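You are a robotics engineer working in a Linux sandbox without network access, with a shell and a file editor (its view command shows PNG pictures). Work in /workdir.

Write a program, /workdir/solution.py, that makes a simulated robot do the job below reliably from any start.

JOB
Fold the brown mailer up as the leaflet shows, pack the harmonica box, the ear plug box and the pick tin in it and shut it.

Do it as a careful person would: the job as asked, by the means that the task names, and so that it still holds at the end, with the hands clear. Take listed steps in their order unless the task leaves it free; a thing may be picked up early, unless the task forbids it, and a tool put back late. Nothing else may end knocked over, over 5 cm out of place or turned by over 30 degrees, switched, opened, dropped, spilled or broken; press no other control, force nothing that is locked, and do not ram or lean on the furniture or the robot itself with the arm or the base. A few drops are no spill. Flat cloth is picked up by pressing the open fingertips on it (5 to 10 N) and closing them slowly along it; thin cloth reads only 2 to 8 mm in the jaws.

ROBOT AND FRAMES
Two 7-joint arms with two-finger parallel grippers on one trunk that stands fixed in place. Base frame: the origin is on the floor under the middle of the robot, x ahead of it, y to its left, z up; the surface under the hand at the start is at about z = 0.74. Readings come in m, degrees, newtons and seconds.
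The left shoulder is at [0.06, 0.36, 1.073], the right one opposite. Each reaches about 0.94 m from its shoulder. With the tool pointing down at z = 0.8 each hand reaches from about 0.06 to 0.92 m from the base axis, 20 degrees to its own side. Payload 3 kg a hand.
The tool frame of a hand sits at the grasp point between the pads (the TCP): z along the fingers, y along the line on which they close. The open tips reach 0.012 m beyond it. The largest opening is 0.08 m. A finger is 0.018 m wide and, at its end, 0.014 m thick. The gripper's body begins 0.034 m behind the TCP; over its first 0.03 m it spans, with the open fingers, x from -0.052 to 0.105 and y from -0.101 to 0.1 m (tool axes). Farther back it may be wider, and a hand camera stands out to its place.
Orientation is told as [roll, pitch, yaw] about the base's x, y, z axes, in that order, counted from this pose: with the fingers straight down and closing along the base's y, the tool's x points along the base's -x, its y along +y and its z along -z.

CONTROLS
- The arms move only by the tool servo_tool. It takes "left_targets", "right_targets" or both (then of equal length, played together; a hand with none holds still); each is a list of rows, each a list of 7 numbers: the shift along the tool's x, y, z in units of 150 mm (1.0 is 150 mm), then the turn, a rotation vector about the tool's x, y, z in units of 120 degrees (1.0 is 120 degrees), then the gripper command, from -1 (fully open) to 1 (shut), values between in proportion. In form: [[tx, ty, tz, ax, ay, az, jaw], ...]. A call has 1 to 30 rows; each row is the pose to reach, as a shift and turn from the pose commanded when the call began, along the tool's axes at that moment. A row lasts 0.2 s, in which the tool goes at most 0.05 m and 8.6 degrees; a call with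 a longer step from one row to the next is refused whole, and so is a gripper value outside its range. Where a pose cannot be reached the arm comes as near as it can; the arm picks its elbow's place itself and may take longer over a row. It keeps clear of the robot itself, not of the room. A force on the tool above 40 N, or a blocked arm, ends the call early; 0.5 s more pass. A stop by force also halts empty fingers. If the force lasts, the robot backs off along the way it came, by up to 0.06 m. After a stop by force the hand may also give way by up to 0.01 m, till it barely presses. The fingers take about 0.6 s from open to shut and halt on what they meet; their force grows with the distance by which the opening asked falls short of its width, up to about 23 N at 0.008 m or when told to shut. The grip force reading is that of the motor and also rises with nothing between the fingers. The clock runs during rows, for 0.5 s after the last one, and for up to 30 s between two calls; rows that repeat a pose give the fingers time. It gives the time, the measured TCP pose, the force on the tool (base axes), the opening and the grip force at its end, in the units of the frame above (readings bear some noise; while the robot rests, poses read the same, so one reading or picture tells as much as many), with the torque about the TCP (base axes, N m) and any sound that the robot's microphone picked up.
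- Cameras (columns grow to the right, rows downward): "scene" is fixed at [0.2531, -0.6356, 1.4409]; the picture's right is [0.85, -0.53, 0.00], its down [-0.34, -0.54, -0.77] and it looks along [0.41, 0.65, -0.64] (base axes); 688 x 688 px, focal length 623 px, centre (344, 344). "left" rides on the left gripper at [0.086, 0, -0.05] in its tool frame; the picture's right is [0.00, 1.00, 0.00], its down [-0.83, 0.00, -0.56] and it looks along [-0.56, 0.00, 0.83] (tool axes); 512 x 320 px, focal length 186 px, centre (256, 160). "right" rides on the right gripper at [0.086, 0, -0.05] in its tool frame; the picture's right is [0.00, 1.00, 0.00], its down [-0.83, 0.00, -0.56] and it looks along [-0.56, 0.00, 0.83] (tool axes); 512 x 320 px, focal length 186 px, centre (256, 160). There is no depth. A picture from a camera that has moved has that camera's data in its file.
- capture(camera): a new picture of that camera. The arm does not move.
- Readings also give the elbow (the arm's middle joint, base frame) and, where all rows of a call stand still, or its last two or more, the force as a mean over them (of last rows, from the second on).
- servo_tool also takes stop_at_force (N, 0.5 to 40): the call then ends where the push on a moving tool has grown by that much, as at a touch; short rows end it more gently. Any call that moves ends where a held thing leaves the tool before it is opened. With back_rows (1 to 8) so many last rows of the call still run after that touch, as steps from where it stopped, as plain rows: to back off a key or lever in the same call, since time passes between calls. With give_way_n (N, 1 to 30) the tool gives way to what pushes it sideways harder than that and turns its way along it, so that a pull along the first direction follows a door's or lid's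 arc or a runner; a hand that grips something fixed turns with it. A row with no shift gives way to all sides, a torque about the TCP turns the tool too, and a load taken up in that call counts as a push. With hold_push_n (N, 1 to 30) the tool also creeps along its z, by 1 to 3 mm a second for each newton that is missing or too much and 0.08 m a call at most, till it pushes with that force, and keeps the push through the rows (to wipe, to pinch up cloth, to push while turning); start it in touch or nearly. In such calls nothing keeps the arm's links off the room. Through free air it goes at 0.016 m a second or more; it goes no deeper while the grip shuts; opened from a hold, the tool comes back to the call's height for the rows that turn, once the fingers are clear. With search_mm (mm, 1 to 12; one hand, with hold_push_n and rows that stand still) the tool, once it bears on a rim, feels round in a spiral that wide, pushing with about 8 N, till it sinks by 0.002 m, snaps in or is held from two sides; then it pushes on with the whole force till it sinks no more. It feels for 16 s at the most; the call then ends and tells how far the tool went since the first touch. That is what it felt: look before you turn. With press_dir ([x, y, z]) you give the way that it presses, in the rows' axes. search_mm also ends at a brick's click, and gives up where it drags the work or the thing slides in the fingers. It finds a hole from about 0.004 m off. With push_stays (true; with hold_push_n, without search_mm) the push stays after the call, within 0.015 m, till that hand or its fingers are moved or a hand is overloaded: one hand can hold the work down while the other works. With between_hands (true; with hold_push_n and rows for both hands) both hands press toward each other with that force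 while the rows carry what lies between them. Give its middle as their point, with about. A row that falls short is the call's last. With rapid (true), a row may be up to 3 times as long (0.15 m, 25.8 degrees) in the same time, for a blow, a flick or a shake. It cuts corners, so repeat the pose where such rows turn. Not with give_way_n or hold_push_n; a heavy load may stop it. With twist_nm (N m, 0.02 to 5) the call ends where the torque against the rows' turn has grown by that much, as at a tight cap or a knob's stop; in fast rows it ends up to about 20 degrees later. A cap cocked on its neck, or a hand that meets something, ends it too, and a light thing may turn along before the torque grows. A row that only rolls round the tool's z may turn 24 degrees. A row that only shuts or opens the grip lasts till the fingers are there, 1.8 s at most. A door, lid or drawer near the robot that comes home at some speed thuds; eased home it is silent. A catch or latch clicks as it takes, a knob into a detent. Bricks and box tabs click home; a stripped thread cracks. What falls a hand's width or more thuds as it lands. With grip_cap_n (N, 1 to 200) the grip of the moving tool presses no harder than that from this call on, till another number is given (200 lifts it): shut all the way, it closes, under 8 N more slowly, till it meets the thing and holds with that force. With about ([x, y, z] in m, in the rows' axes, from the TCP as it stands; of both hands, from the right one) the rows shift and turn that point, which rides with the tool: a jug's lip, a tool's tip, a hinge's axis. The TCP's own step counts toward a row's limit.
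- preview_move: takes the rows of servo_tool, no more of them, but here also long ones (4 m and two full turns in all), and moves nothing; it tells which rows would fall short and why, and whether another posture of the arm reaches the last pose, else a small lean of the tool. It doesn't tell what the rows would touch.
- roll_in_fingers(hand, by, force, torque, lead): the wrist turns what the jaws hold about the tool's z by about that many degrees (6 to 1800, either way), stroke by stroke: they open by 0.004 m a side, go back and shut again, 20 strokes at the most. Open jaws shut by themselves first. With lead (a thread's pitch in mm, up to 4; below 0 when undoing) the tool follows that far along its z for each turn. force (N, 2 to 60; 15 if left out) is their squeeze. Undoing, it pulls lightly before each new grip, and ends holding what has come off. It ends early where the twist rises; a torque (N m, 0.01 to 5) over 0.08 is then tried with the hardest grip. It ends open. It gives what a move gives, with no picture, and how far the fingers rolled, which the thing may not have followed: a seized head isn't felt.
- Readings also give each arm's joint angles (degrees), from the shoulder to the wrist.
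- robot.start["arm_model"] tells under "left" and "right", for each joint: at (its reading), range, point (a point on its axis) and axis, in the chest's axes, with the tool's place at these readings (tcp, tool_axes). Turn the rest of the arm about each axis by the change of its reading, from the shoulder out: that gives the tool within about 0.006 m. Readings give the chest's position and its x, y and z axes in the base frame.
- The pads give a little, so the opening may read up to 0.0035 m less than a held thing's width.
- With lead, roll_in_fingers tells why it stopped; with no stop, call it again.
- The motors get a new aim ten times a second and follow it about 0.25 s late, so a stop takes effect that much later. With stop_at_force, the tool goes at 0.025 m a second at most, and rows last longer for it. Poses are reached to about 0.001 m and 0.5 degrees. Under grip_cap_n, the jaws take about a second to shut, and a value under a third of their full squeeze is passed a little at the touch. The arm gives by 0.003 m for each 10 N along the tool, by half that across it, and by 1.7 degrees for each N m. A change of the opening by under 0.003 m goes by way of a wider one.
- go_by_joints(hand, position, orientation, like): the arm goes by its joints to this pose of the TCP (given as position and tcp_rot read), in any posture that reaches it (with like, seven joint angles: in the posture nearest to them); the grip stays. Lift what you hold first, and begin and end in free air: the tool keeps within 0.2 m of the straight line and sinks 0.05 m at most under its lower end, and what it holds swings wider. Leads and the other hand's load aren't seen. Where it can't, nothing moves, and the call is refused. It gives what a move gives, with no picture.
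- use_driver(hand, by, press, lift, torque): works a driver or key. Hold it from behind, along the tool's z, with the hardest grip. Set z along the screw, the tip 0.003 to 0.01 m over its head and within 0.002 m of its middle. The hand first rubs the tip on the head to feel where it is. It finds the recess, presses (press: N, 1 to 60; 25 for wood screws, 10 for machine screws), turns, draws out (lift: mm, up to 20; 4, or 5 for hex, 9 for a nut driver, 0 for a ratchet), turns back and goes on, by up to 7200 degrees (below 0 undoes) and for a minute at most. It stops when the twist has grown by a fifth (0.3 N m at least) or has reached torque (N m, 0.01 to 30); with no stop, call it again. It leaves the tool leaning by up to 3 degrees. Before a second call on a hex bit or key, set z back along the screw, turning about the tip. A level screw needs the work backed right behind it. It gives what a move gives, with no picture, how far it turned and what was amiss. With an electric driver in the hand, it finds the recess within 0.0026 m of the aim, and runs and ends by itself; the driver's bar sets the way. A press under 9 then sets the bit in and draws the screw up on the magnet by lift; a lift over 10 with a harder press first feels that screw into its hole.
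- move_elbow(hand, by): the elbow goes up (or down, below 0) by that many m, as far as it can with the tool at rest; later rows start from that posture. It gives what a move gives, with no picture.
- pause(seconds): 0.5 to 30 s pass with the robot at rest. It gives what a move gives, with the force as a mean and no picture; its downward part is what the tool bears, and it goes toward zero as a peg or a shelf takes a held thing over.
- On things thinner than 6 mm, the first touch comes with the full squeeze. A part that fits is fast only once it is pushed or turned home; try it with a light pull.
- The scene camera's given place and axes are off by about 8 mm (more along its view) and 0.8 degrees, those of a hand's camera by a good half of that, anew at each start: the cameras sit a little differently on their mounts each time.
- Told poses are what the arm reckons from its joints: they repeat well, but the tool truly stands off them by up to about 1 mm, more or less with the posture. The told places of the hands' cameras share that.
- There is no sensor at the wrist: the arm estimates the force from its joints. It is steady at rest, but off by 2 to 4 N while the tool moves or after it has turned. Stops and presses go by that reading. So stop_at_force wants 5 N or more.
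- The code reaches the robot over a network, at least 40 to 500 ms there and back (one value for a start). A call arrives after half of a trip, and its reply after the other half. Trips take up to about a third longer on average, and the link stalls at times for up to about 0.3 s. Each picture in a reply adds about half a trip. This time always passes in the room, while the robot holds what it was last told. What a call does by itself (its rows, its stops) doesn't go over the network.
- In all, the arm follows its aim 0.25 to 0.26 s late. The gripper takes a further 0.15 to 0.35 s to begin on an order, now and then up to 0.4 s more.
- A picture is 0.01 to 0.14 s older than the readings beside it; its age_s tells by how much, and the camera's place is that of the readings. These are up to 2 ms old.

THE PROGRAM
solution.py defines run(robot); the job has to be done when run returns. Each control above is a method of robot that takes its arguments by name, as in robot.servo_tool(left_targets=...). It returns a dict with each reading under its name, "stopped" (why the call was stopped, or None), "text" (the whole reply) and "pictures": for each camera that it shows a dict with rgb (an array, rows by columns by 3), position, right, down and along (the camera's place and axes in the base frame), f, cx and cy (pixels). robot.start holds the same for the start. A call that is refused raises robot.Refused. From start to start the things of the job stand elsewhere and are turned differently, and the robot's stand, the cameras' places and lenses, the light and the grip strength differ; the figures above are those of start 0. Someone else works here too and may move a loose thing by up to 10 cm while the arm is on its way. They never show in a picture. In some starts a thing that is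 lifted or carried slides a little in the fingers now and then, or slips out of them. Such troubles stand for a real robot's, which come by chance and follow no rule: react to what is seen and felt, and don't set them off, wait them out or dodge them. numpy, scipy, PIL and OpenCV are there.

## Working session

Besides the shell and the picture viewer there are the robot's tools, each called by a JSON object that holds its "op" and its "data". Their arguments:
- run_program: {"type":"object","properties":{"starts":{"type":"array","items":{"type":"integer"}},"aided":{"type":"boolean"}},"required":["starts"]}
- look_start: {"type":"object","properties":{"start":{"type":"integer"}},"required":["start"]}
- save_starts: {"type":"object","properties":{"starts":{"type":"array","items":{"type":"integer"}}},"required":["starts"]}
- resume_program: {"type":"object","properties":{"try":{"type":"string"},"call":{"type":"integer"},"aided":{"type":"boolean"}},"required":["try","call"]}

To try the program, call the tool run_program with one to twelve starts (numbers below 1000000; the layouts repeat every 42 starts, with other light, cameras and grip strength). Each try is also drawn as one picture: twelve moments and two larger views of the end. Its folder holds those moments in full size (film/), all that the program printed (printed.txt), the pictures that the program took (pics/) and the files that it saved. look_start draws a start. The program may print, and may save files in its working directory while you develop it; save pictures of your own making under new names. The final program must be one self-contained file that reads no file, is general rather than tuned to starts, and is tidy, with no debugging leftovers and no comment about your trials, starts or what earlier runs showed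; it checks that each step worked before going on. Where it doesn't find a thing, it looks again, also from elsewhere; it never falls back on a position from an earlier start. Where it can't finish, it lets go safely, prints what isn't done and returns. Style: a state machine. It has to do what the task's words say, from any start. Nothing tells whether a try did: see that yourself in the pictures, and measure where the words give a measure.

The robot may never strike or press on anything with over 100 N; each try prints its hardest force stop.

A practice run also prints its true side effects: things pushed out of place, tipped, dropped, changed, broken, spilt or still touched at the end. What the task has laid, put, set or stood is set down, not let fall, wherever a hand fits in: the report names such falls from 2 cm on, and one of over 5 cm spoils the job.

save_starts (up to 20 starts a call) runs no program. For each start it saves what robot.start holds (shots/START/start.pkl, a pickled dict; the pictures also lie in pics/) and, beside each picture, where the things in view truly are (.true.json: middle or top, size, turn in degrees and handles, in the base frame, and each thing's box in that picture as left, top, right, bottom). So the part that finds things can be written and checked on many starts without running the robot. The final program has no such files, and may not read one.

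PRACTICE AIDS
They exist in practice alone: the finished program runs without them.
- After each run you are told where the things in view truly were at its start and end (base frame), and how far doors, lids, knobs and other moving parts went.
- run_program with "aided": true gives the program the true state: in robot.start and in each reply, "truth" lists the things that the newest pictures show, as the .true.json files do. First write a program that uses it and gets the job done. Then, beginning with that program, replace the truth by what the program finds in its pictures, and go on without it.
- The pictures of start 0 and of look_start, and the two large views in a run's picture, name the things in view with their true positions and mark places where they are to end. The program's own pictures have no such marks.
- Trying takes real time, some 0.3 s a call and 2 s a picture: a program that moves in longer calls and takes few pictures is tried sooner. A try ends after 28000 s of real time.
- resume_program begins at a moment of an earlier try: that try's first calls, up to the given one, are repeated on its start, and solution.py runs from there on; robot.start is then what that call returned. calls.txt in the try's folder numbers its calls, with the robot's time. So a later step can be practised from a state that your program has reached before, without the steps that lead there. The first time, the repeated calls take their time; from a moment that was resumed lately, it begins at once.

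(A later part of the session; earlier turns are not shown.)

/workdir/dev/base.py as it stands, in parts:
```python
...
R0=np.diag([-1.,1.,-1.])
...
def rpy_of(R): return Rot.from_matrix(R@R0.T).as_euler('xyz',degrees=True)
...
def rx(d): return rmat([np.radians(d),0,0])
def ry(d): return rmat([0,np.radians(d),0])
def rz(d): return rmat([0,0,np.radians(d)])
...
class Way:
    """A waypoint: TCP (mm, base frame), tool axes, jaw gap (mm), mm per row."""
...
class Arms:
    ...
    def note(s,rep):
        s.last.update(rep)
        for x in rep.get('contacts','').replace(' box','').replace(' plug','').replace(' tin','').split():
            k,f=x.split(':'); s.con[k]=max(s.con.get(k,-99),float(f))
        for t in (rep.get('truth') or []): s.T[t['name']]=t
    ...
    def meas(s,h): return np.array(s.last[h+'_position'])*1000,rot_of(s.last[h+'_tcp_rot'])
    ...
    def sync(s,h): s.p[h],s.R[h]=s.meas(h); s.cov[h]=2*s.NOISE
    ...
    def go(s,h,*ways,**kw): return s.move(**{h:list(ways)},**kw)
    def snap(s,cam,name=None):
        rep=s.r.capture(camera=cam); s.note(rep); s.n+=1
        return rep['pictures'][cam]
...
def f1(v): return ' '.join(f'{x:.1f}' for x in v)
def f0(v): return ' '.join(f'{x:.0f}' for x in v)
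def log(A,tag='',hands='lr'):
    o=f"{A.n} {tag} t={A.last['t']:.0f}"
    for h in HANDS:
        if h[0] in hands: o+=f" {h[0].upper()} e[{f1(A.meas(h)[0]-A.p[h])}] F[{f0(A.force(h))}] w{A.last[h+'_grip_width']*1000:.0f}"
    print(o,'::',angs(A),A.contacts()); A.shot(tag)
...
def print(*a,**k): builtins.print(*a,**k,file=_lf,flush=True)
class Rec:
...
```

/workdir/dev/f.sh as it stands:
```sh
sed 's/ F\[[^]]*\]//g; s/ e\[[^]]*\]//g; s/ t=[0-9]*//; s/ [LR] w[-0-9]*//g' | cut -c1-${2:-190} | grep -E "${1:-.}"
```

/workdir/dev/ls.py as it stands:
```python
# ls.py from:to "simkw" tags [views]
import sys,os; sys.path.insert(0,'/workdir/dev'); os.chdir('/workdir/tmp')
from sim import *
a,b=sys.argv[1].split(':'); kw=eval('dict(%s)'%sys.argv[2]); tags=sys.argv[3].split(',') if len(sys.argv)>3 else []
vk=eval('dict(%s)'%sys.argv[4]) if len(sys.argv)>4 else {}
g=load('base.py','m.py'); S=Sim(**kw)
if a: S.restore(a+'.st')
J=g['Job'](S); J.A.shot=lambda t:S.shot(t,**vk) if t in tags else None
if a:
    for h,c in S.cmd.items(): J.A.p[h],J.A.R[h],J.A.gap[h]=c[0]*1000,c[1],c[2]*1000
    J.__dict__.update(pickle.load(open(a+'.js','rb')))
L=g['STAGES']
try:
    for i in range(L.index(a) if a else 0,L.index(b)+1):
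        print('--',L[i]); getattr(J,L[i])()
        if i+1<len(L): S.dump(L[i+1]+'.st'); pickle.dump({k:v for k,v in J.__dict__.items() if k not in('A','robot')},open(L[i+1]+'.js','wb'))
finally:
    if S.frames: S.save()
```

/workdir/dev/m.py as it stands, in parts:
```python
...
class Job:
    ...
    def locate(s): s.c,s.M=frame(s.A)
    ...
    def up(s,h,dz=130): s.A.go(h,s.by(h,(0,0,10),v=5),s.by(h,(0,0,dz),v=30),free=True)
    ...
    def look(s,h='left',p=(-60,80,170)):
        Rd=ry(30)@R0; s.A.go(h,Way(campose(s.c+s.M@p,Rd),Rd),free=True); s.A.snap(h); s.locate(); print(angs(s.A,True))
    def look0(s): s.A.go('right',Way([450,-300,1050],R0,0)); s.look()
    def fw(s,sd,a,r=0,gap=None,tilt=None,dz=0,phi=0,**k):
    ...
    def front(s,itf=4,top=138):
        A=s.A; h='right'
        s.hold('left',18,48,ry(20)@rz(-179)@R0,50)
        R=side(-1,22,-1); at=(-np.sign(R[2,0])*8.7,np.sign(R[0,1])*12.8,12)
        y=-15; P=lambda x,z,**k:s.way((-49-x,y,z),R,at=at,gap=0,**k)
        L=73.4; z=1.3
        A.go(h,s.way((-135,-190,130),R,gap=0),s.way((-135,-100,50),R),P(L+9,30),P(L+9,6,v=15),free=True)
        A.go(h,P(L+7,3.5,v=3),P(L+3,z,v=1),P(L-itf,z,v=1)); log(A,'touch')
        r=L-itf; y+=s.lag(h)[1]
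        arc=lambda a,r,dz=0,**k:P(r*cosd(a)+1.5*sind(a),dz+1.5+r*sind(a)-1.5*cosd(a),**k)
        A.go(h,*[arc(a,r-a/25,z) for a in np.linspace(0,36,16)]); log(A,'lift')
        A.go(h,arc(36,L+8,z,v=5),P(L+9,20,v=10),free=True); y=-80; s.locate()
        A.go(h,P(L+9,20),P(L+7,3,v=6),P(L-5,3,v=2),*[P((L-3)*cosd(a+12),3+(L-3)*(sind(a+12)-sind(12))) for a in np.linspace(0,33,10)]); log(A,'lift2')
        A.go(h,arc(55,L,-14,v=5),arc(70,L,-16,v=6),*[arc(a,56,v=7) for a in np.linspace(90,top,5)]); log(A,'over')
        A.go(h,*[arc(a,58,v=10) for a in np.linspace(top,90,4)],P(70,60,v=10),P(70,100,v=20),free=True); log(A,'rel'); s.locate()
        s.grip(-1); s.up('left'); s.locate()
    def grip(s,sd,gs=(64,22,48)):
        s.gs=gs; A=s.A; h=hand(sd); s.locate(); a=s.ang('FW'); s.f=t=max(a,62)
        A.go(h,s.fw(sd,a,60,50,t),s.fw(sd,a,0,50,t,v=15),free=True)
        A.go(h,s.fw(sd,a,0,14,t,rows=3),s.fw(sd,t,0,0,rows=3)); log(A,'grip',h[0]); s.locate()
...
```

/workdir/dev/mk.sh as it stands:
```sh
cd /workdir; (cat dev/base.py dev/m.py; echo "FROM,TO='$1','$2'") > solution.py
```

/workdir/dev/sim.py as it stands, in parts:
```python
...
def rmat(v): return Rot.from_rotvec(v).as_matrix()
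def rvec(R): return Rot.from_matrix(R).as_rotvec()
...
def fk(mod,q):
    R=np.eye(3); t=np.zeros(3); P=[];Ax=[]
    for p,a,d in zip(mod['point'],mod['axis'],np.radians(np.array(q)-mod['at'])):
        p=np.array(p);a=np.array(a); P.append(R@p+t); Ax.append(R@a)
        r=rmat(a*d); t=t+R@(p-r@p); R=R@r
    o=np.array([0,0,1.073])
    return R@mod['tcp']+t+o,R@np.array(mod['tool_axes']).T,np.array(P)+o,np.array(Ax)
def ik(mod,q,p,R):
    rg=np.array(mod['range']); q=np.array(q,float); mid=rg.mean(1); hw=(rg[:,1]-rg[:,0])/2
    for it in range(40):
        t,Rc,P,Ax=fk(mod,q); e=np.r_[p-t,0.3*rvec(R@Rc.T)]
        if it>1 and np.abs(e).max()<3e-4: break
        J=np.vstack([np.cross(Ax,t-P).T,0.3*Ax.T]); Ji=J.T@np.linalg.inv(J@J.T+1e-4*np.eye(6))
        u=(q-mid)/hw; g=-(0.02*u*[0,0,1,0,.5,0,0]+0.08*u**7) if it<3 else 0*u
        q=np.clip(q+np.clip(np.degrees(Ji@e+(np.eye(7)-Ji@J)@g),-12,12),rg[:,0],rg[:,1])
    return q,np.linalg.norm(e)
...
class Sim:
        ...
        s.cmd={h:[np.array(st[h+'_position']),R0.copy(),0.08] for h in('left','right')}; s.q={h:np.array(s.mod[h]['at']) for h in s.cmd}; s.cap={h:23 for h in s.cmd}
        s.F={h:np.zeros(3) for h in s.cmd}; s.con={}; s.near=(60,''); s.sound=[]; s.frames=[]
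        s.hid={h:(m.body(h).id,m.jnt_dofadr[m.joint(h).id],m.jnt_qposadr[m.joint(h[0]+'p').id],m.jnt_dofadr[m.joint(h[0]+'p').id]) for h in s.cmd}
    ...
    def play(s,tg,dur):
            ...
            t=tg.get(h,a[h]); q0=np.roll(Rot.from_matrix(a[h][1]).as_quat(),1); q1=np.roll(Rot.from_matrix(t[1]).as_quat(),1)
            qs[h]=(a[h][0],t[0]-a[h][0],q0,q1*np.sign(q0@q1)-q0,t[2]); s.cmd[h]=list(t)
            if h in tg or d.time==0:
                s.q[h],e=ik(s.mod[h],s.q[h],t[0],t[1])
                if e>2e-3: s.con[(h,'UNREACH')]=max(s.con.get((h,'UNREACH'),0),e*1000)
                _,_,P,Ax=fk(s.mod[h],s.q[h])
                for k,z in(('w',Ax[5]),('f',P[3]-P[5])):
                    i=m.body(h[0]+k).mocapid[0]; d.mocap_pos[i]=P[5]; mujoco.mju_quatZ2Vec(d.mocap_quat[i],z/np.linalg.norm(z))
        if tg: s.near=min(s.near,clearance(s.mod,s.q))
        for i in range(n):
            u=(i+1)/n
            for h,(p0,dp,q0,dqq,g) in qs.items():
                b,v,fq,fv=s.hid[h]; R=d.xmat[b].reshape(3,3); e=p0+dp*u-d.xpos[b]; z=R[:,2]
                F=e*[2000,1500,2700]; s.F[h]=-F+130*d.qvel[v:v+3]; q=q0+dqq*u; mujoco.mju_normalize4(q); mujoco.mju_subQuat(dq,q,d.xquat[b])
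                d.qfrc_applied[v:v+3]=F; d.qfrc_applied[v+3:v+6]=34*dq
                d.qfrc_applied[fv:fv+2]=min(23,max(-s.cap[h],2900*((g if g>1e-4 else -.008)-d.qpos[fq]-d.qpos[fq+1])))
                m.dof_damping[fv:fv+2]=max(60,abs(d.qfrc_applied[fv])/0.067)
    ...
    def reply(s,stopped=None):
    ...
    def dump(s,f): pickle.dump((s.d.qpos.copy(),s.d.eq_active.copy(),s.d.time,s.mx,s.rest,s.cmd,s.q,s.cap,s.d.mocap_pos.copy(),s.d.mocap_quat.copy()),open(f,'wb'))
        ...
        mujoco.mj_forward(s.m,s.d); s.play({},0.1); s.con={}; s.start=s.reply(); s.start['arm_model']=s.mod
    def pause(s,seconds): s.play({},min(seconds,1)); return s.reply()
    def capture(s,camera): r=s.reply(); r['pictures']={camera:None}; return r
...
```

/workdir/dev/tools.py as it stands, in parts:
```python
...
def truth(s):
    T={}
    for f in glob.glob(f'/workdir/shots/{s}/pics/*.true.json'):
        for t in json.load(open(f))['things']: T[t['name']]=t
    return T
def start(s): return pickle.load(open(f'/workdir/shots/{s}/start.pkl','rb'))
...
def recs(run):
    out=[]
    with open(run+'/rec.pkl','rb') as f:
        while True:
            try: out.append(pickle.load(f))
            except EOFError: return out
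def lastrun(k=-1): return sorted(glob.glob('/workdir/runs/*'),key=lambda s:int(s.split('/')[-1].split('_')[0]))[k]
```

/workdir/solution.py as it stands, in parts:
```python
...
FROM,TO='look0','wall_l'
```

```bash
cd /workdir; cat dev/lay.py; python3 - <<'E'
import sys; sys.path.insert(0,'dev')
from tools import *
for s in range(40):
    T=truth(s); m=T.get('brown mailer'); sh=T.get('folded blue baby shirt'); lf=T.get('mailer leaflet')
    f=lambda t:'-' if t is None else f"{t['centre'][0]*1000:.0f},{t['centre'][1]*1000:.0f},{t['yaw']+90:.0f}"
    print(s,f(m),'| shirt',f(sh),'| leaf',f(lf))
E
python3 dev/lay.py
```

```text
import sys; sys.path.insert(0,'/workdir/dev')
from sim import *
ims=[]
for k in range(40):
    T=tools.truth(k); im=np.full((190,250,3),255,'u1')
    sh=T.get('folded blue baby shirt')
    if not sh or 'brown mailer' not in T: ims.append(im); continue
    off=np.array(sh['centre'][:2])-[.545,-.295]
    px=lambda P:np.round(np.stack([(0.62-(np.array(P)-off)[:,1])*240,(1.0-(np.array(P)-off)[:,0])*240],1)).astype('i4')
    cv2.fillPoly(im,[px(np.array(rect(.355,.94,-.6,.43))+off)],(235,220,180))
    def rot(t): a=np.radians(t); return np.array([[np.cos(a),-np.sin(a)],[np.sin(a),np.cos(a)]])
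    m=T['brown mailer']
    for n,p in PAN.items(): cv2.fillPoly(im,[px(np.array(p[4])@rot(m['yaw']+90).T/1000+m['centre'][:2])],(120,70,30) if n=='FW' else (190,145,95))
    for n,col in (('harmonica box',(40,70,170)),('ear plug box',(40,150,70)),('pick tin',(200,40,40)),('folded blue baby shirt',(110,150,200)),('mailer leaflet',(150,150,150))):
        if n in T: t=T[n]; a,b=np.array(t['size'][:2])/2; cv2.fillPoly(im,[px(np.array(rect(-a,a,-b,b))@rot(t['yaw']).T+t['centre'][:2])],col)
    cv2.putText(im,'%.2f %.2f'%tuple(off),(3,185),0,.4,(0,0,0)); ims.append(im)
tools.sheet(ims,7,labels=range(40))
0 583,185,-7 | shirt 595,-295,1 | leaf 840,-257,1
1 528,211,-4 | shirt 545,-295,1 | leaf 799,-225,0
2 528,143,-14 | shirt 545,-295,1 | leaf 792,-234,-3
3 577,256,-20 | shirt 595,-195,1 | leaf 844,-136,0
4 487,147,21 | shirt 545,-345,1 | leaf 782,-271,2
5 601,226,110 | shirt 495,-195,1 | leaf 729,-205,-2
6 496,14,17 | shirt 495,-395,1 | leaf 747,-313,-1
7 610,136,-1 | shirt 595,-345,1 | leaf 825,-285,1
8 530,196,31 | shirt - | leaf 747,-254,1
9 570,158,27 | shirt 645,-295,1 | leaf 899,-225,0
10 551,141,-2 | shirt 545,-295,1 | leaf 799,-225,0
11 508,142,-7 | shirt 495,-295,1 | leaf 745,-251,1
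12 554,120,-4 | shirt 595,-345,1 | leaf 841,-296,0
13 524,253,37 | shirt 495,-245,1 | leaf -
14 538,67,105 | shirt 495,-345,1 | leaf 749,-265,1
15 526,140,35 | shirt 595,-345,1 | leaf -
16 468,210,1 | shirt - | leaf -
17 563,287,29 | shirt 595,-195,1 | leaf -
18 429,246,20 | shirt - | leaf -
19 442,202,4 | shirt 495,-295,1 | leaf 746,-233,-1
20 642,135,140 | shirt 545,-345,1 | leaf 787,-277,0
21 540,248,4 | shirt 595,-245,1 | leaf 835,-173,-2
22 574,203,0 | shirt 645,-295,1 | leaf -
23 577,64,13 | shirt 595,-395,1 | leaf -
24 487,168,17 | shirt 545,-295,1 | leaf 799,-225,0
25 581,236,19 | shirt - | leaf -
26 526,107,-7 | shirt 545,-345,1 | leaf 785,-270,3
27 509,179,12 | shirt 595,-295,1 | leaf -
28 579,151,-33 | shirt 595,-345,1 | leaf 829,-351,-1
29 538,136,3 | shirt 545,-295,1 | leaf -
30 476,120,74 | shirt 495,-345,1 | leaf 746,-263,1
31 488,137,113 | shirt 445,-295,1 | leaf 699,-225,0
32 415,131,-6 | shirt 445,-345,1 | leaf 682,-283,2
33 507,296,8 | shirt - | leaf -
34 455,249,5 | shirt 495,-245,1 | leaf 741,-180,2
35 532,147,-11 | shirt 545,-345,1 | leaf -
36 546,104,7 | shirt 595,-345,1 | leaf 831,-301,2
37 582,150,-3 | shirt 595,-345,1 | leaf 849,-245,-1
38 490,210,24 | shirt - | leaf 749,-225,0
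39 508,236,-8 | shirt 545,-195,1 | leaf -
```

View /workdir/v/a.png

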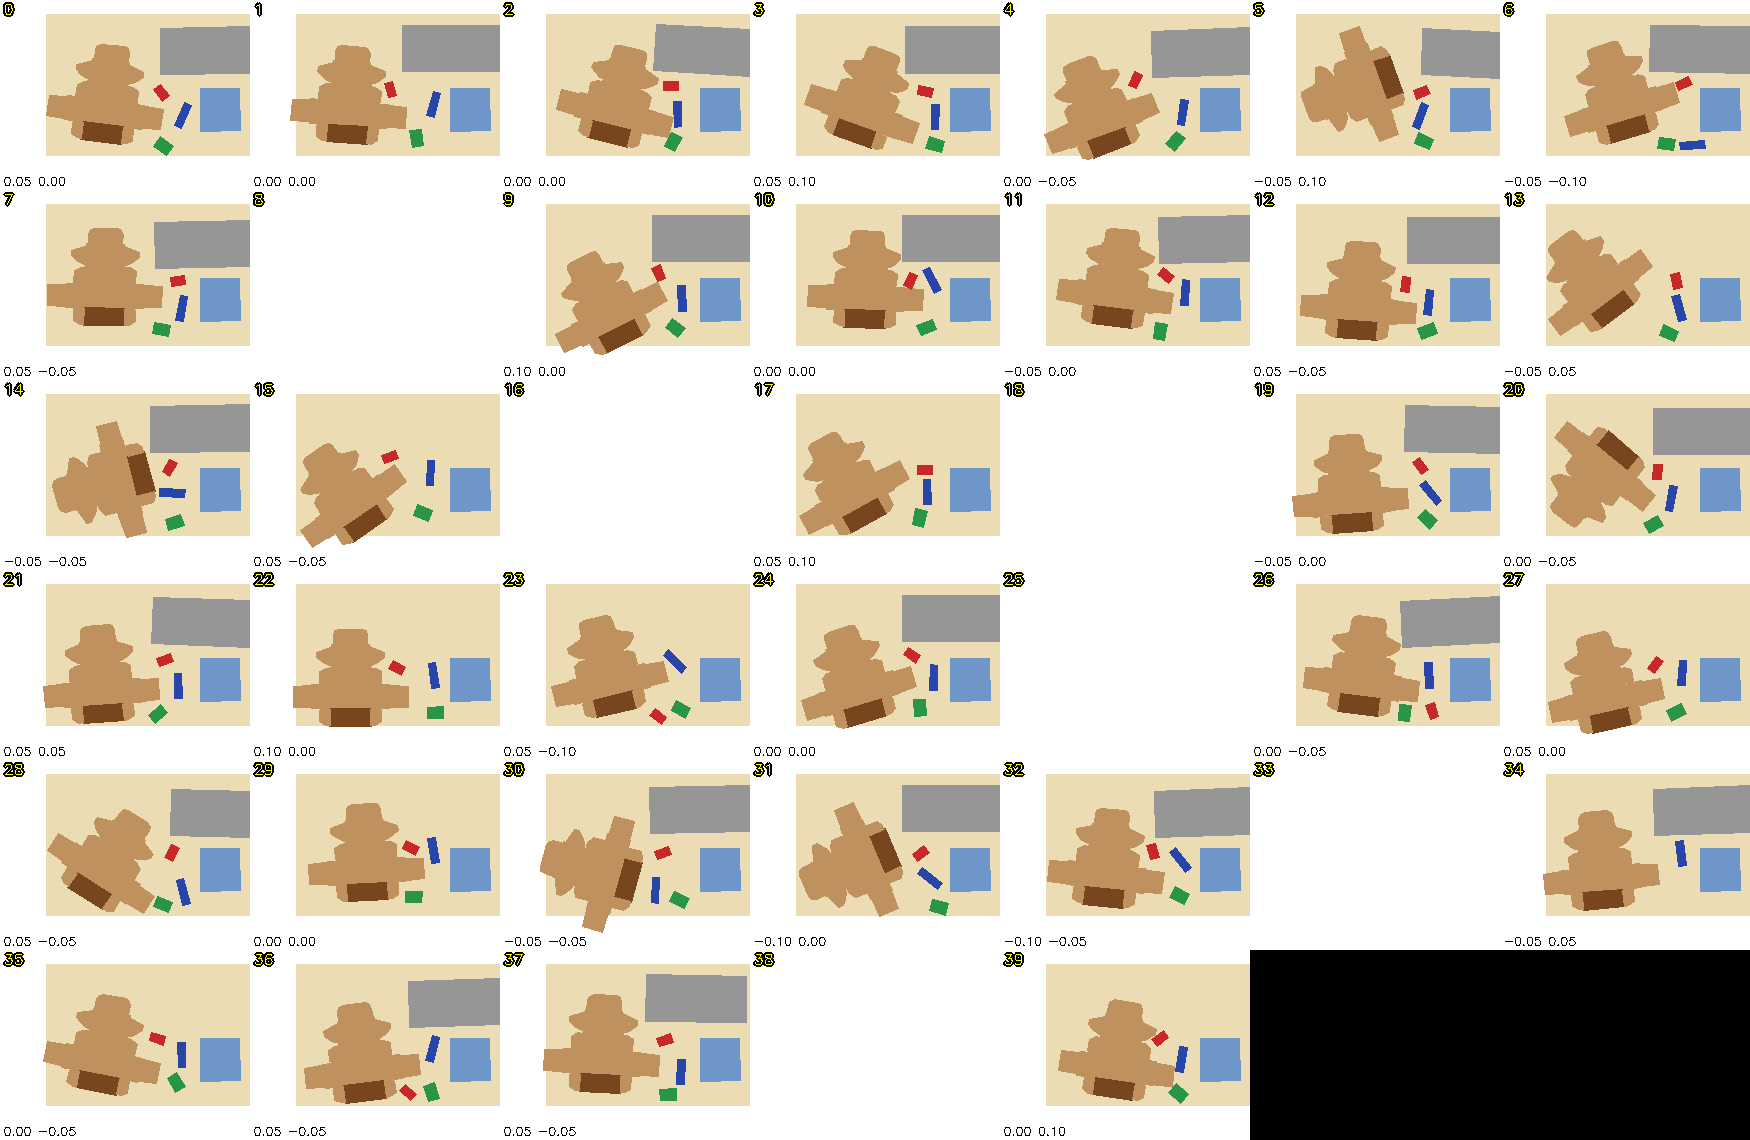

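```bash
cd /workdir; python3 - <<'E'
import sys; sys.path.insert(0,'dev')
from tools import *
R=recs(lastrun())
print(R[0][2]['arm_model']['right']['range'])
for i,(n,k,r) in enumerate(R):
    if 'right_joint angles' in r and i>11: print(i,n,r['right_joint angles'],r['right_position'],r['right_tcp_rot'], r['right_elbow'])
print(R[20][2]['text'][:600])
E
```

```text
[[-164.0, 164.0], [-99.0, 99.0], [-164.0, 164.0], [6.0, 174.0], [-164.0, 164.0], [-33.0, 179.0], [-209.0, 119.0]]
12 servo_tool [50.7, 17.7, 0.3, 134.5, 53.0, 18.4, -91.9] [0.4117, 0.0512, 0.8549] [0.1, -22.0, 93.4] [0.1702, -0.225, 1.3489]
13 servo_tool [16.4, 42.8, 39.9, 123.8, 61.6, -23.1, -122.9] [0.4744, 0.0621, 0.7966] [-22.8, -20.3, 102.5] [0.2958, -0.2352, 1.2618]
14 servo_tool [15.9, 43.2, 40.4, 123.9, 60.9, -23.8, -122.4] [0.4743, 0.062, 0.7962] [-23.0, -20.4, 102.3] [0.2971, -0.2369, 1.26]
15 servo_tool [16.2, 43.0, 40.1, 123.8, 61.2, -23.5, -122.6] [0.4747, 0.0623, 0.7963] [-23.0, -20.3, 102.4] [0.297, -0.236, 1.261]
16 servo_tool [16.3, 43.0, 40.1, 123.8, 61.3, -23.5, -122.6] [0.4744, 0.0624, 0.7964] [-23.0, -20.3, 102.4] [0.2961, -0.236, 1.2609]
17 servo_tool [45.8, 47.7, 26.2, 100.4, 96.6, -24.6, -139.6] [0.4099, 0.1815, 0.7965] [-22.7, -20.3, 98.6] [0.2308, -0.1308, 1.2311]
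18 servo_tool [45.8, 47.8, 26.3, 100.3, 96.5, -24.7, -139.6] [0.4095, 0.1816, 0.7965] [-22.8, -20.3, 98.6] [0.2308, -0.1308, 1.2311]
19 servo_tool [45.8, 47.8, 26.3, 100.3, 96.5, -24.7, -139.6] [0.4096, 0.1816, 0.7965] [-22.8, -20.3, 98.6] [0.2309, -0.131, 1.2301]
20 servo_tool [40.5, 51.9, 21.7, 75.4, 163.0, -33.2, -208.6] [0.4292, 0.1807, 0.8354] [-9.0, -21.7, 93.8] [0.265, -0.1439, 1.2079]
21 servo_tool [40.2, 51.9, 22.0, 75.4, 163.1, -33.3, -208.6] [0.4296, 0.1805, 0.8361] [-8.7, -21.9, 93.6] [0.266, -0.1449, 1.2081]
t: 59.5
left_position: [0.5816, 0.3166, 0.7596]
left_tcp_rot: [17.5, -20.1, -178.6]
left_wrist_force: [2.2, 0.7, 14.5]
left_moment: [0.3, 0.05, -0.34]
left_grip_width: 0.0
left_grasp_force: 21.7
left_joint angles: [-31.0, 41.9, 30.8, 115.8, -4.3, 47.5, -175.4]
left_elbow: [0.3079, 0.4587, 1.2609]
right_position: [0.4292, 0.1807, 0.8354]
right_tcp_rot: [-9.0, -21.7, 93.8]
right_wrist_force: [-3.2, 1.8, -3.1]
right_moment: [-0.27, -0.04, -0.03]
right_grip_width: 0.0029
right_grasp_force: 28.2
right_joint angles: [40.5, 51.9, 21.7, 75.4, 163.0, -33.2, -208.6]
right_elbow: [0.265, -0.1439, 1.2079]
```

```bash
cd /workdir; cat > dev/e23.py <<'E'
def side(s,lean,cam=1): return rx(-s*lean)@rz(90*s*cam)@R0
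def run(robot):
    A=Arms(Rec(robot))
    def J(t,h='right'): print(t,f"t={A.last['t']:.0f}",f0(A.last[h+'_joint angles']),'elbow',f0(np.array(A.last[h+'_elbow'])*1000))
    A.go('left',Way([450,450,1100],R0))
    for by in (-.1,-.1):
        rep=A.r.move_elbow(hand='right',by=by); A.note(rep); J('elbow'); print(rep['text'][-200:].replace('\n','|'),f1(A.meas('right')[0]-A.p['right']))
    for k in range(2):
        A.go('right',Way([412,51,955],side(-1,22,-1))); J('a')
        A.go('right',Way([474,62,830],ry(-22)@side(-1,22,-1))); J('b')
        A.go('right',Way([410,181,830],ry(-22)@side(-1,22,-1),v=8)); J('c')
        A.go('right',Way([530,181,880],ry(30)@side(-1,22,-1),v=8)); J('d')
        A.go('right',Way([410,181,830],ry(-22)@side(-1,22,-1),v=8)); J('c')
        A.go('right',Way([500,-150,950],R0)); J('e')
    A.go('right',Way([500,-150,950],R0,rows=30)); J('still')
    A.go('right',Way([500,-160,950],R0,rows=30)); J('slow')
    A.note(A.r.move_elbow(hand='right',by=-.15)); J('elbow')
    A.go('right',Way([500,-160,950],R0,rows=30)); J('still')
    A.go('right',Way([500,-150,950],R0,rows=10)); J('slow')
    A.go('right',Way([500,-160,950],R0,rows=30)); J('slow')
    rep=A.r.preview_move(right_targets=[[0,0,0,0,0,1,0],[0,0,0,0,0,1.4,0]]); print(rep)
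E
cat dev/base.py dev/e23.py > solution.py
```

```text
(no output)
```

{"op": "run_program", "data": {"starts": [29], "aided": true}}

```text
start 29: the program ran to its end; ended at 77 s after 22 calls; force stops 0; side effects: none; picture: runs/049_start29/film.png
truly, at the start (base frame, m): brown mailer middle [0.538, 0.136, 0.741], turned -87.0 degrees; harmonica box middle [0.624, -0.142, 0.751], turned 9.0 degrees; brown mailer inside top [0.542, 0.136, 0.743], turned -87.0 degrees; ear plug box middle [0.431, -0.061, 0.749], turned 89.0 degrees; pick tin middle [0.636, -0.048, 0.748], turned -119.0 degrees; brown mailer left outer wall middle [0.531, 0.261, 0.741], turned to -0.0 degrees (shut 90.0, open 0.0); brown mailer left wall top middle [0.529, 0.301, 0.741], turned to 0.0 degrees (shut 90.0, open 0.0); brown mailer left back ear middle [0.616, 0.247, 0.741], turned to 0.0 degrees (shut 90.0, open 0.0); brown mailer left inner wall middle [0.527, 0.339, 0.741], turned to 0.0 degrees (shut 90.0, open 0.0); folded blue baby shirt middle [0.545, -0.295, 0.77], turned -89.0 degrees; brown mailer left front ear middle [0.448, 0.238, 0.741], turned to -0.0 degrees (shut 90.0, open 0.0); brown mailer back wall middle [0.624, 0.141, 0.741], turned to -0.0 degrees (shut 90.0, open 0.0); brown mailer left lid wing middle [0.7, 0.249, 0.741], turned to 0.0 degrees (shut 90.0, open 0.0); folded grey baby shirt middle [0.553, -0.292, 0.75], turned -91.0 degrees; brown mailer front wall middle [0.453, 0.131, 0.741], turned to -0.0 degrees (shut 90.0, open 0.0); brown mailer lid middle [0.707, 0.145, 0.741], turned to -0.0 degrees (shut 90.0, open 0.0)
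truly, at the end (base frame, m): brown mailer middle [0.538, 0.136, 0.741], turned -87.0 degrees; harmonica box middle [0.624, -0.142, 0.751], turned 9.0 degrees; brown mailer inside top [0.542, 0.136, 0.743], turned -87.0 degrees; ear plug box middle [0.431, -0.061, 0.749], turned 89.0 degrees; pick tin middle [0.636, -0.048, 0.748], turned -119.0 degrees; folded blue baby shirt middle [0.545, -0.295, 0.77], turned -89.0 degrees; brown mailer right inner wall middle [0.55, -0.067, 0.741], turned to 0.0 degrees (shut 90.0, open 0.0); folded grey baby shirt middle [0.553, -0.292, 0.75], turned -91.0 degrees; brown mailer right wall top middle [0.547, -0.029, 0.741], turned to 0.0 degrees (shut 90.0, open 0.0); brown mailer right outer wall middle [0.545, 0.011, 0.741], turned to -0.0 degrees (shut 90.0, open 0.0); brown mailer right front ear middle [0.46, 0.025, 0.741], turned to -0.0 degrees (shut 90.0, open 0.0); brown mailer right back ear middle [0.628, 0.034, 0.741], turned to 0.0 degrees (shut 90.0, open 0.0); mailer leaflet middle [0.801, -0.212, 0.873], turned -90.0 degrees; brown mailer right lid wing middle [0.712, 0.042, 0.741], turned to 0.0 degrees (shut 90.0, open 0.0); brown mailer front wall middle [0.453, 0.131, 0.741], turned to -0.0 degrees (shut 90.0, open 0.0); brown mailer left inner wall middle [0.527, 0.339, 0.741], turned to 0.0 degrees (shut 90.0, open 0.0)
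truly, parts that move: brown mailer left outer wall turns from 90 (shut) to 0 (open) degrees: -0 at the start, -0 to -0 on the way, -0 at the end; brown mailer left wall top turns from 90 (shut) to 0 (open) degrees: 0 at the start, 0 to 0 on the way, 0 at the end; brown mailer left back ear turns from 90 (shut) to 0 (open) degrees: 0 at the start, 0 to 0 on the way, 0 at the end; brown mailer left inner wall turns from 90 (shut) to 0 (open) degrees: 0 at the start, 0 to 0 on the way, 0 at the end; brown mailer left front ear turns from 90 (shut) to 0 (open) degrees: -0 at the start, -0 to -0 on the way, -0 at the end; brown mailer back wall turns from 90 (shut) to 0 (open) degrees: -0 at the start, -0 to -0 on the way, -0 at the end; brown mailer left lid wing turns from 90 (shut) to 0 (open) degrees: 0 at the start, 0 to 0 on the way, 0 at the end; brown mailer front wall turns from 90 (shut) to 0 (open) degrees: -0 at the start, -0 to -0 on the way, -0 at the end
```

```bash
cd /workdir; cat $(ls -dv runs/* | tail -1)/log.txt | cut -c1-700
```

```text
elbow t=4 -66 -50 71 131 48 77 -19 elbow 40 -121 1295
s: [-66.3, -50.5, 70.6, 130.7, 48.3, 77.2, -19.2]|right_elbow: [0.0399, -0.121, 1.2949]|chest position: [-0.0001, 0.0003, 1.0729]|chest axes: [[1.0, 0.0, 0.0], [0.0, 1.0, -0.0002], [0.0, 0.0002, 1.0]] -0.1 0.0 0.4
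elbow t=6 -76 -73 69 128 64 95 -29 elbow 65 -56 1193
 [-76.3, -73.3, 68.8, 128.5, 63.8, 95.1, -29.2]|right_elbow: [0.065, -0.056, 1.1931]|chest position: [0.0, 0.0002, 1.0729]|chest axes: [[1.0, 0.0, -0.0001], [0.0, 1.0, -0.0001], [0.0001, 0.0001, 1.0]] 0.0 -0.2 0.3
a t=9 -51 -69 85 132 94 81 -96 elbow -61 -81 1192
b t=10 -56 -82 104 127 120 57 -109 elbow -51 -54 1095
c t=14 -51 -83 106 116 112 49 -91 elbow -79 -65 1088
d t=19 -100 -72 111 75 94 100 -74 elbow 190 -69 1143
c t=23 -50 -83 106 116 112 49 -91 elbow -80 -65 1088
e t=27 -69 -68 84 132 70 80 -20 elbow 32 -59 1196
a t=30 -50 -57 88 132 86 71 -96 elbow -45 -106 1249
b t=31 -59 -73 108 127 117 49 -113 elbow -33 -55 1141
c t=35 -53 -75 110 115 108 41 -94 elbow -64 -63 1127
d t=39 -102 -68 117 75 88 96 -74 elbow 196 -76 1159
c t=43 -54 -74 110 115 108 41 -94 elbow -63 -63 1131
e t=46 -68 -62 86 133 66 75 -18 elbow 34 -74 1228
still t=53 -68 -62 86 133 66 74 -18 elbow 33 -74 1228
slow t=60 -68 -62 85 133 66 74 -20 elbow 36 -75 1230
elbow t=61 -73 -93 78 132 84 101 -26 elbow 47 -34 1076
still t=68 -73 -92 78 132 84 101 -26 elbow 47 -34 1077
slow t=70 -71 -82 81 131 78 91 -23 elbow 35 -40 1132
slow t=77 -71 -81 81 132 77 91 -24 elbow 37 -40 1134
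{'stopped': None, 'text': 'right hand would fall short: row 2 (row 2: joint 2, 7 at its end (1 is at the shoulder); short by 0.001 m and 23.0 degrees; another posture of the arm reaches the last pose)', 'right hand would fall short': 'row 2 (row 2: joint 2, 7 at its end (1 is at the shoulder); short by 0.001 m and 23.0 degrees; another posture of the arm reaches the last pose)', 'truth': [{'name': 'brown mailer', 'centre': [0.538, 0.136, 0.741], 'size': [0.176, 0.098, 0.003], 'yaw': -87.0, 'tilt': 0, 'foot_top_z': [0.74, 0.743]}, {'name': 'harmonica box', 'centre': [0.624, -0.142, 0.751], 'size': [0.106, 0.032, 0.022], 'yaw': 9.0, 'tilt': 0, 'foot_top_z': [0.74, 0.762]}, {'name': 'brown mail
```

```bash
cd /workdir; nproc; cat > dev/fitik.py <<'E'
import sys; sys.path.insert(0,'/workdir/dev')
from sim import *
import glob
D=[]
for run in ['047_start29','048_start29','049_start29']:
    R=tools.recs('/workdir/runs/'+run); mod=R[0][2]['arm_model']; prev=R[0][2]
    for n,k,r in R[1:]:
        if n=='servo_tool' and not r['stopped']:
            for h in('left','right'):
                if k.get(h+'_targets'): D.append((mod[h],np.array(prev[h+'_joint angles']),np.array(k[h+'_targets']),np.array(r[h+'_joint angles']),run[:3]+h[0]))
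        if 'left_joint angles' in r: prev=r
def ik0(mod,q,p,R):
    rg=np.array(mod['range'])
    for it in range(20):
        t,Rc,P,Ax=fk(mod,q); e=np.r_[p-t,0.3*rvec(R@Rc.T)]
        J=np.vstack([np.cross(Ax,t-P).T,0.3*Ax.T])
        if np.abs(e).max()<3e-4: break
        q=np.clip(q+np.degrees(J.T@np.linalg.solve(J@J.T+1e-4*np.eye(6),e)),rg[:,0],rg[:,1])
    return q,J
for mod,q0,rows,q1,tag in D[::1]:
    p,R,_,_=fk(mod,q0); q=q0.copy(); qs=q0.copy()
    for x in rows:
        a=(p+R@x[:3]*.15,R@rmat(np.radians(x[3:6]*120))); q,J=ik0(mod,q,*a); qs,_=ik(mod,qs,*a)
    if np.abs(q1-q).max()>4 or np.abs(q1-qs).max()>6: print(tag,len(rows),'q1',np.round(q1).astype(int),'moved',int(np.abs(q1-q0).max()),'real-minnorm',np.round(q1-q).astype(int),'sim err',int(np.abs(q1-qs).max()))
print(len(D))
E
python3 dev/fitik.py | cut -c1-170 | tail -60
```

```text
2
047r 19 q1 [  51   36    3  113  118   -2 -164] moved 78 real-minnorm [ 36  -9 -39  -9  53  22 -37] sim err 55
047r 8 q1 [  36   28   22  121  104  -11 -152] moved 18 real-minnorm [ 1  0 -1  1 -3  1  3] sim err 11
047r 9 q1 [  48   37  -16  118   54   28 -105] moved 50 real-minnorm [ 55 -35 -75  38 -73  61 104] sim err 103
047r 5 q1 [ 53  33  -8 118  59  23 -98] moved 60 real-minnorm [ 4  0 -4 -1  3  2 -2] sim err 0
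047r 5 q1 [  48   35    6  116  100   -3 -144] moved 45 real-minnorm [ 4  0 -5  1 -2  3  4] sim err 5
047r 9 q1 [  44   36   10  115  103   -4 -148] moved 24 real-minnorm [ 1  0 -2 -1  5  1 -4] sim err 6
047l 16 q1 [  5  23  11 137 -12  20  27] moved 62 real-minnorm [-18   1  15   0 -18   0  13] sim err 18
048r 12 q1 [  46   48   26  100   97  -25 -140] moved 35 real-minnorm [ 5 -2 -6 -1  6  4 -2] sim err 4
048r 30 q1 [  40   52   22   75  163  -33 -209] moved 69 real-minnorm [-124  151  186   69  327    0 -328] sim err 86
049r 17 q1 [-51 -83 106 116 112  49 -91] moved 18 real-minnorm [ 0  1  0  0 -1 -1  0] sim err 8
049r 30 q1 [-73 -92  78 132  84 101 -26] moved 0 real-minnorm [0 0 0 0 0 0 0] sim err 24
049r 10 q1 [-71 -82  81 131  78  91 -23] moved 11 real-minnorm [  2  11   3   0  -6 -10   1] sim err 3
049r 30 q1 [-71 -81  81 132  77  91 -24] moved 1 real-minnorm [0 0 0 0 0 0 0] sim err 15
102
```

```bash
cd /workdir; python3 - <<'E'
import re
s=open('dev/sim.py').read()
s=s.replace("u=(q-mid)/hw; g=-(0.02*u*[0,0,1,0,.5,0,0]+0.08*u**7) if it<3 else 0*u","g=-np.sign(q-mid)*np.radians(np.maximum(0,np.abs(q-mid)-hw+20))*.12*(it<1)")
s=s.replace("    def pause(s,seconds)","""    def go_by_joints(s,hand,position,orientation,like):
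        p=np.array(position); R=Rot.from_euler('xyz',orientation,degrees=True).as_matrix()@R0; q,e=ik(s.mod[hand],like,p,R); q0=s.q[hand].copy()
        for u in np.linspace(0,1,9)[1:]:
            s.q[hand]=q0+(q-q0)*u; s.play({hand:[*fk(s.mod[hand],s.q[hand])[:2],s.cmd[hand][2]]},.2)
        s.play({hand:[p,R,s.cmd[hand][2]]},0.4); return s.reply()
    def pause(s,seconds)""")
s=s.replace("        if tg: s.near=min(","""        if tg:
            s.path.append((s.stage,{h:(c[0].copy(),c[1].copy()) for h,c in s.cmd.items()},s.home)); s.home=None
            for h in tg:
                if s.q[h][5]<8: s.con[(h,'J6LOW')]=max(s.con.get((h,'J6LOW'),0),10-s.q[h][5])
        if tg: s.near=min(""")
s=s.replace("s.sound=[]; s.frames=[]","s.sound=[]; s.frames=[]; s.path=[]; s.stage=''; s.home=None")
s=s.replace("        s.play({hand:[p,R,s.cmd[hand][2]]},0.4)","        s.home=hand; s.play({hand:[p,R,s.cmd[hand][2]]},0.4)")
s+='''
def swivel(mod,q,sd):
    t,R,P,Ax=fk(mod,q); a=P[5]-P[1]; a/=np.linalg.norm(a); e=P[3]-P[1]; up=np.array([0,0,1.])-a*a[2]; up/=np.linalg.norm(up)
    return np.degrees(np.arctan2(sd*e@np.cross(up,a),e@up))
def with_swivel(mod,q,p,R,sd,psi):
    q,_=ik(mod,q,p,R)
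    for it in range(200):
        t,Rc,P,Ax=fk(mod,q); n=np.linalg.svd(np.vstack([np.cross(Ax,t-P).T,Ax.T]))[2][-1]; a=swivel(mod,q,sd); d=swivel(mod,q+n,sd)-a
        if abs(a-psi)<.5: break
        q,_=ik(mod,q+n*np.clip((psi-a)/d,-4,4),p,R)
    return q
'''
open('dev/sim.py','w').write(s)
s=open('dev/ls.py').read()
s=s.replace("print('--',L[i]); getattr(J,L[i])()","print('--',L[i]); S.stage=L[i]; S.path=[]; getattr(J,L[i])(); pickle.dump((S.path,J.c,J.M),open(L[i]+'.path','wb'))")
open('dev/ls.py','w').write(s)
E
python3 - <<'E'
import sys; sys.path.insert(0,'/workdir/dev')
from sim import *
mod=tools.start(29)['arm_model']
rz=lambda d:rmat([0,0,np.radians(d)])
for h,sd,p,R in(('right',-1,[.45,-.1,.98],rz(90)@R0),('left',1,[.45,.45,.98],rz(-90)@R0)):
    for psi in(0,20,40,60,80):
        q=with_swivel(mod[h],mod[h]['at'],np.array(p),R,sd,psi); print(h,psi,np.round(q).astype(int).tolist(),fk(mod[h],q)[2][3].round(3))
print(mod['left']['range'])
E
```

```text
right 0 [36, -6, -3, 140, 0, 46, -56] [ 0.101 -0.335  1.396]
right 20 [107, -20, -73, 139, -25, 50, -38] [ 0.16  -0.418  1.379]
right 40 [117, -39, -80, 137, -45, 60, -23] [ 0.218 -0.49   1.328]
right 60 [122, -58, -80, 135, -60, 74, -14] [ 0.267 -0.537  1.253]
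right 80 [126, -77, -77, 134, -72, 90, -8] [ 0.305 -0.556  1.163]
left 0 [-12, -18, -1, 153, 0, 45, -103] [0.042 0.358 1.399]
left 20 [34, -26, -48, 152, -25, 49, -84] [0.021 0.459 1.382]
left 40 [53, -42, -66, 149, -45, 60, -69] [0.01  0.553 1.331]
left 60 [63, -60, -72, 147, -59, 74, -59] [0.011 0.627 1.254]
left 80 [69, -78, -73, 146, -69, 90, -53] [0.027 0.673 1.16 ]
[[-164.0, 164.0], [-99.0, 99.0], [-164.0, 164.0], [6.0, 174.0], [-164.0, 164.0], [-33.0, 179.0], [-209.0, 119.0]]
```

```bash
cd /workdir; python3 - <<'E'
s=open('dev/base.py').read()
s=s.replace("    def snap(s,","""    def swing_to(s,h,w,like):
        s.note(s.r.go_by_joints(hand=h,position=(w.p/1000).tolist(),orientation=rpy_of(w.R).tolist(),like=list(map(float,like)))); s.n+=1; s.sync(h)
    def snap(s,""")
open('dev/base.py','w').write(s)
s=open('dev/m.py').read()
s=s.replace("def look0(s): s.A.go('right',Way([450,-300,1050],R0,0)); s.look()","def look0(s): s.A.swing_to('right',Way([450,-250,1020],rz(90)@R0),[117,-39,-80,137,-45,60,-23]); s.look()")
open('dev/m.py','w').write(s)
E
time python3 dev/ls.py :lock_r "start=29" | sh dev/f.sh "^--|UNRE|J6|NEAR|BLOCK" 220
```

```text
-- look0
-- front
10 lift2 :: FW=41 | 539 136 741 y4 t0 base~l.tipm:8 NEAR-wrist/pilot:-21 ear~r.cam:12
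11 over :: FW=136 | 538 136 741 y4 t0 base~l.tipm:8 FW~r.rootm:3 LFE~base:2 RFE~base:2 NEAR-body/body:-20
12 rel :: FW=72 | 538 136 741 y4 t0 LFE~base:2 RFE~base:2 base~l.tipm:8 FW~r.tipm:2 NEAR-body/body:-20
-- place
17 carried :: FW=71 | 480 251 742 y0 t1 base~l.tipm:7 NEAR-body/body:-12 right~UNREACH:12
-- back1
21 swung :: FW=38 BW=87 | 526 250 791 y-6 t87 right~UNREACH:165
22 eased :: FW=54 BW=44 | 492 251 777 y-0 t45 right~UNREACH:165
24 down :: FW=70 BW=33 | 478 254 743 y0 t2 right~UNREACH:24
-- back2
29 hold :: FW=71 BW=40 RT=-2 | 478 254 741 y-0 t0 right~UNREACH:8 TF~l.rootp:1
-- ears_r
41 ear100 :: FW=90 BW=62 RFE=126 | 473 253 741 y3 t0 RFE~r.tipm:1 right~UNREACH:12 RFE~r.tipp:2
42 ear108 :: FW=90 BW=62 RFE=136 | 473 253 741 y2 t0 right~UNREACH:16 RFE~r.tipp:2
43 rel :: FW=90 BW=62 RFE=73 | 473 253 741 y2 t0 right~UNREACH:7 RFE~r.tipp:2
45 behind :: FW=90 BW=61 RFE=73 | 473 253 741 y2 t0 right~UNREACH:96 right~J6LOW:14 ear~r.wrist:0
46 e30 :: FW=90 BW=88 RFE=73 RBE=35 | 473 253 741 y2 t0 right~J6LOW:14 RBE~r.tipp:2 LW~l.body:0 LID~l.body:0
47 e60 :: FW=90 BW=85 RFE=73 RBE=67 | 473 253 741 y2 t0 right~J6LOW:14 LW~l.body:0 RBE~r.tipp:1 LID~l.body:1
48 e90 :: FW=90 BW=60 RFE=73 RBE=95 | 473 254 741 y3 t0 right~J6LOW:14 RBE~r.tipp:6 RBE~r.tipm:8
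49 e120 :: FW=90 BW=62 RFE=73 RBE=119 | 473 254 741 y3 t0 right~J6LOW:14 RBE~r.tipp:2
50 e130 :: FW=90 BW=58 RFE=73 RBE=125 | 473 254 741 y3 t0 right~J6LOW:14 RBE~r.tipp:1
51 rel :: FW=90 BW=62 RFE=73 RBE=67 | 473 254 741 y3 t0 right~J6LOW:14 RBE~r.tipp:1
-- wall_r
53 fw72 :: FW=72 BW=62 RFE=73 RBE=67 | 473 253 741 y2 t0 right~J6LOW:14
55 raised :: FW=71 BW=63 RFE=72 RBE=66 LO=3 LT=5 LI=5 | 474 262 774 y3 t12 right~J6LOW:5
56 under :: FW=67 BW=61 RFE=72 RBE=66 LO=3 LT=2 LI=2 | 475 266 765 y4 t9 right~J6LOW:5 LBE~LO:2 right~UNREACH:3
61 down :: FW=90 BW=59 RFE=90 RBE=90 RO=90 RT=107 RI=55 | 473 252 741 y3 t0 right~UNREACH:147 RFE~RO:3 RFE~RT:8 RI~r.tipp:3
62 wedge :: FW=91 BW=60 RFE=89 RBE=89 LO=3 RO=89 RT=95 RI=86 | 474 250 747 y3 t3 right~UNREACH:138 RFE~RO:2 RFE~RT:4 RI~base:7 RFE~RI:9 RBE~RI:5 LBE~LO:5
63 loose :: FW=90 BW=60 RFE=89 RBE=89 RO=89 RT=94 RI=79 | 473 251 744 y3 t1 right~UNREACH:132 RI~base:7 RFE~RI:9 LBE~LO:2 RBE~RI:5
-- lock_r
64 palm :: FW=90 BW=62 RFE=89 RBE=89 RO=90 RT=96 RI=78 | 472 251 741 y2 t0 right~UNREACH:131 RO~r.tipm:4 RI~r.tipp:4 RI~base:3 RT~r.body:5
72 clamp :: FW=85 BW=75 LID=10 RFE=89 RBE=89 RO=89 RT=93 RI=87 LW=53 | 463 255 746 y8 t3 right~UNREACH:129 RFE~RI:2 LW~l.tipp:3 RBE~RT:7 RT~r.body:11 RI~r.tipp:4
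78 pinch :: FW=91 BW=71 RFE=89 RBE=89 RO=90 RT=91 RI=90 LW=23 | 469 255 742 y3 t0 right~UNREACH:129 FW~l.rootm:4 RFE~RI:7 RBE~RI:6 RT~r.body:17 FW~RT:2
79 z26 :: FW=91 BW=71 RFE=89 RBE=89 RO=90 RT=91 RI=90 LW=23 | 469 255 741 y3 t0 right~UNREACH:130 FW~RT:2 FW~l.rootm:3 RFE~RI:5 RBE~RI:4 RT~r.body:18
80 z23 :: FW=91 BW=71 RFE=89 RBE=89 RO=90 RT=91 RI=89 LW=23 | 469 255 741 y3 t0 right~UNREACH:130 FW~RT:2 FW~l.rootm:3 RFE~RI:5 RBE~RI:5 RT~r.body:20
81 z21 :: FW=91 BW=71 RFE=90 RBE=90 RO=90 RT=92 RI=89 LW=23 | 469 255 741 y3 t0 right~UNREACH:131 FW~RT:2 FW~l.rootm:3 RFE~RI:5 RBE~RI:5 RT~r.body:24
82 z19.5 :: FW=91 BW=71 RFE=90 RBE=90 RO=90 RT=92 RI=89 LW=23 | 469 255 741 y3 t0 right~UNREACH:131 FW~RT:2 FW~l.rootm:3 RFE~RI:5 RBE~RI:5 RT~r.body:28
83 locked :: FW=91 BW=71 RFE=89 RBE=89 RO=90 RT=92 RI=89 LW=23 | 468 255 742 y3 t0 right~UNREACH:131 FW~RT:2 FW~l.rootm:4 RFE~RI:5 RBE~RI:4 RT~r.body:28
real	0m37.160s
user	0m36.402s
sys	0m0.128s
```

```bash
cd /workdir; sed -i 's/\[117,-39,-80,137,-45,60,-23\]/[-63,39,100,137,-45,60,-23]/' dev/m.py; python3 - <<'E'
s=open('/workdir/dev/m.py').read()
a="        s.grip(-1); s.up('left'); s.locate()\n"
b="""        for t,tp in ((0,138),(0,138),(30,138),(0,138),(0,150),(0,160)):
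            A.go(h,P(70,60,v=20),arc(55,L,-14,v=8),arc(70,L,-16,v=6),*[arc(a,56,v=7) for a in np.linspace(90,tp,6)]); log(A,f'over{tp}')
            if t: A.pause(t); log(A,'held'); A.pause(t); log(A,'held')
            A.go(h,*[arc(a,58,v=10) for a in np.linspace(tp,90,4)],P(70,60,v=10),P(70,100,v=20),free=True); log(A,'rel')
"""
assert a in s
open('/workdir/solution.py','w').write(open('/workdir/dev/base.py').read()+s.replace(a,b)+"FROM,TO='look0','front'\n")
E
```

```text
(no output)
```

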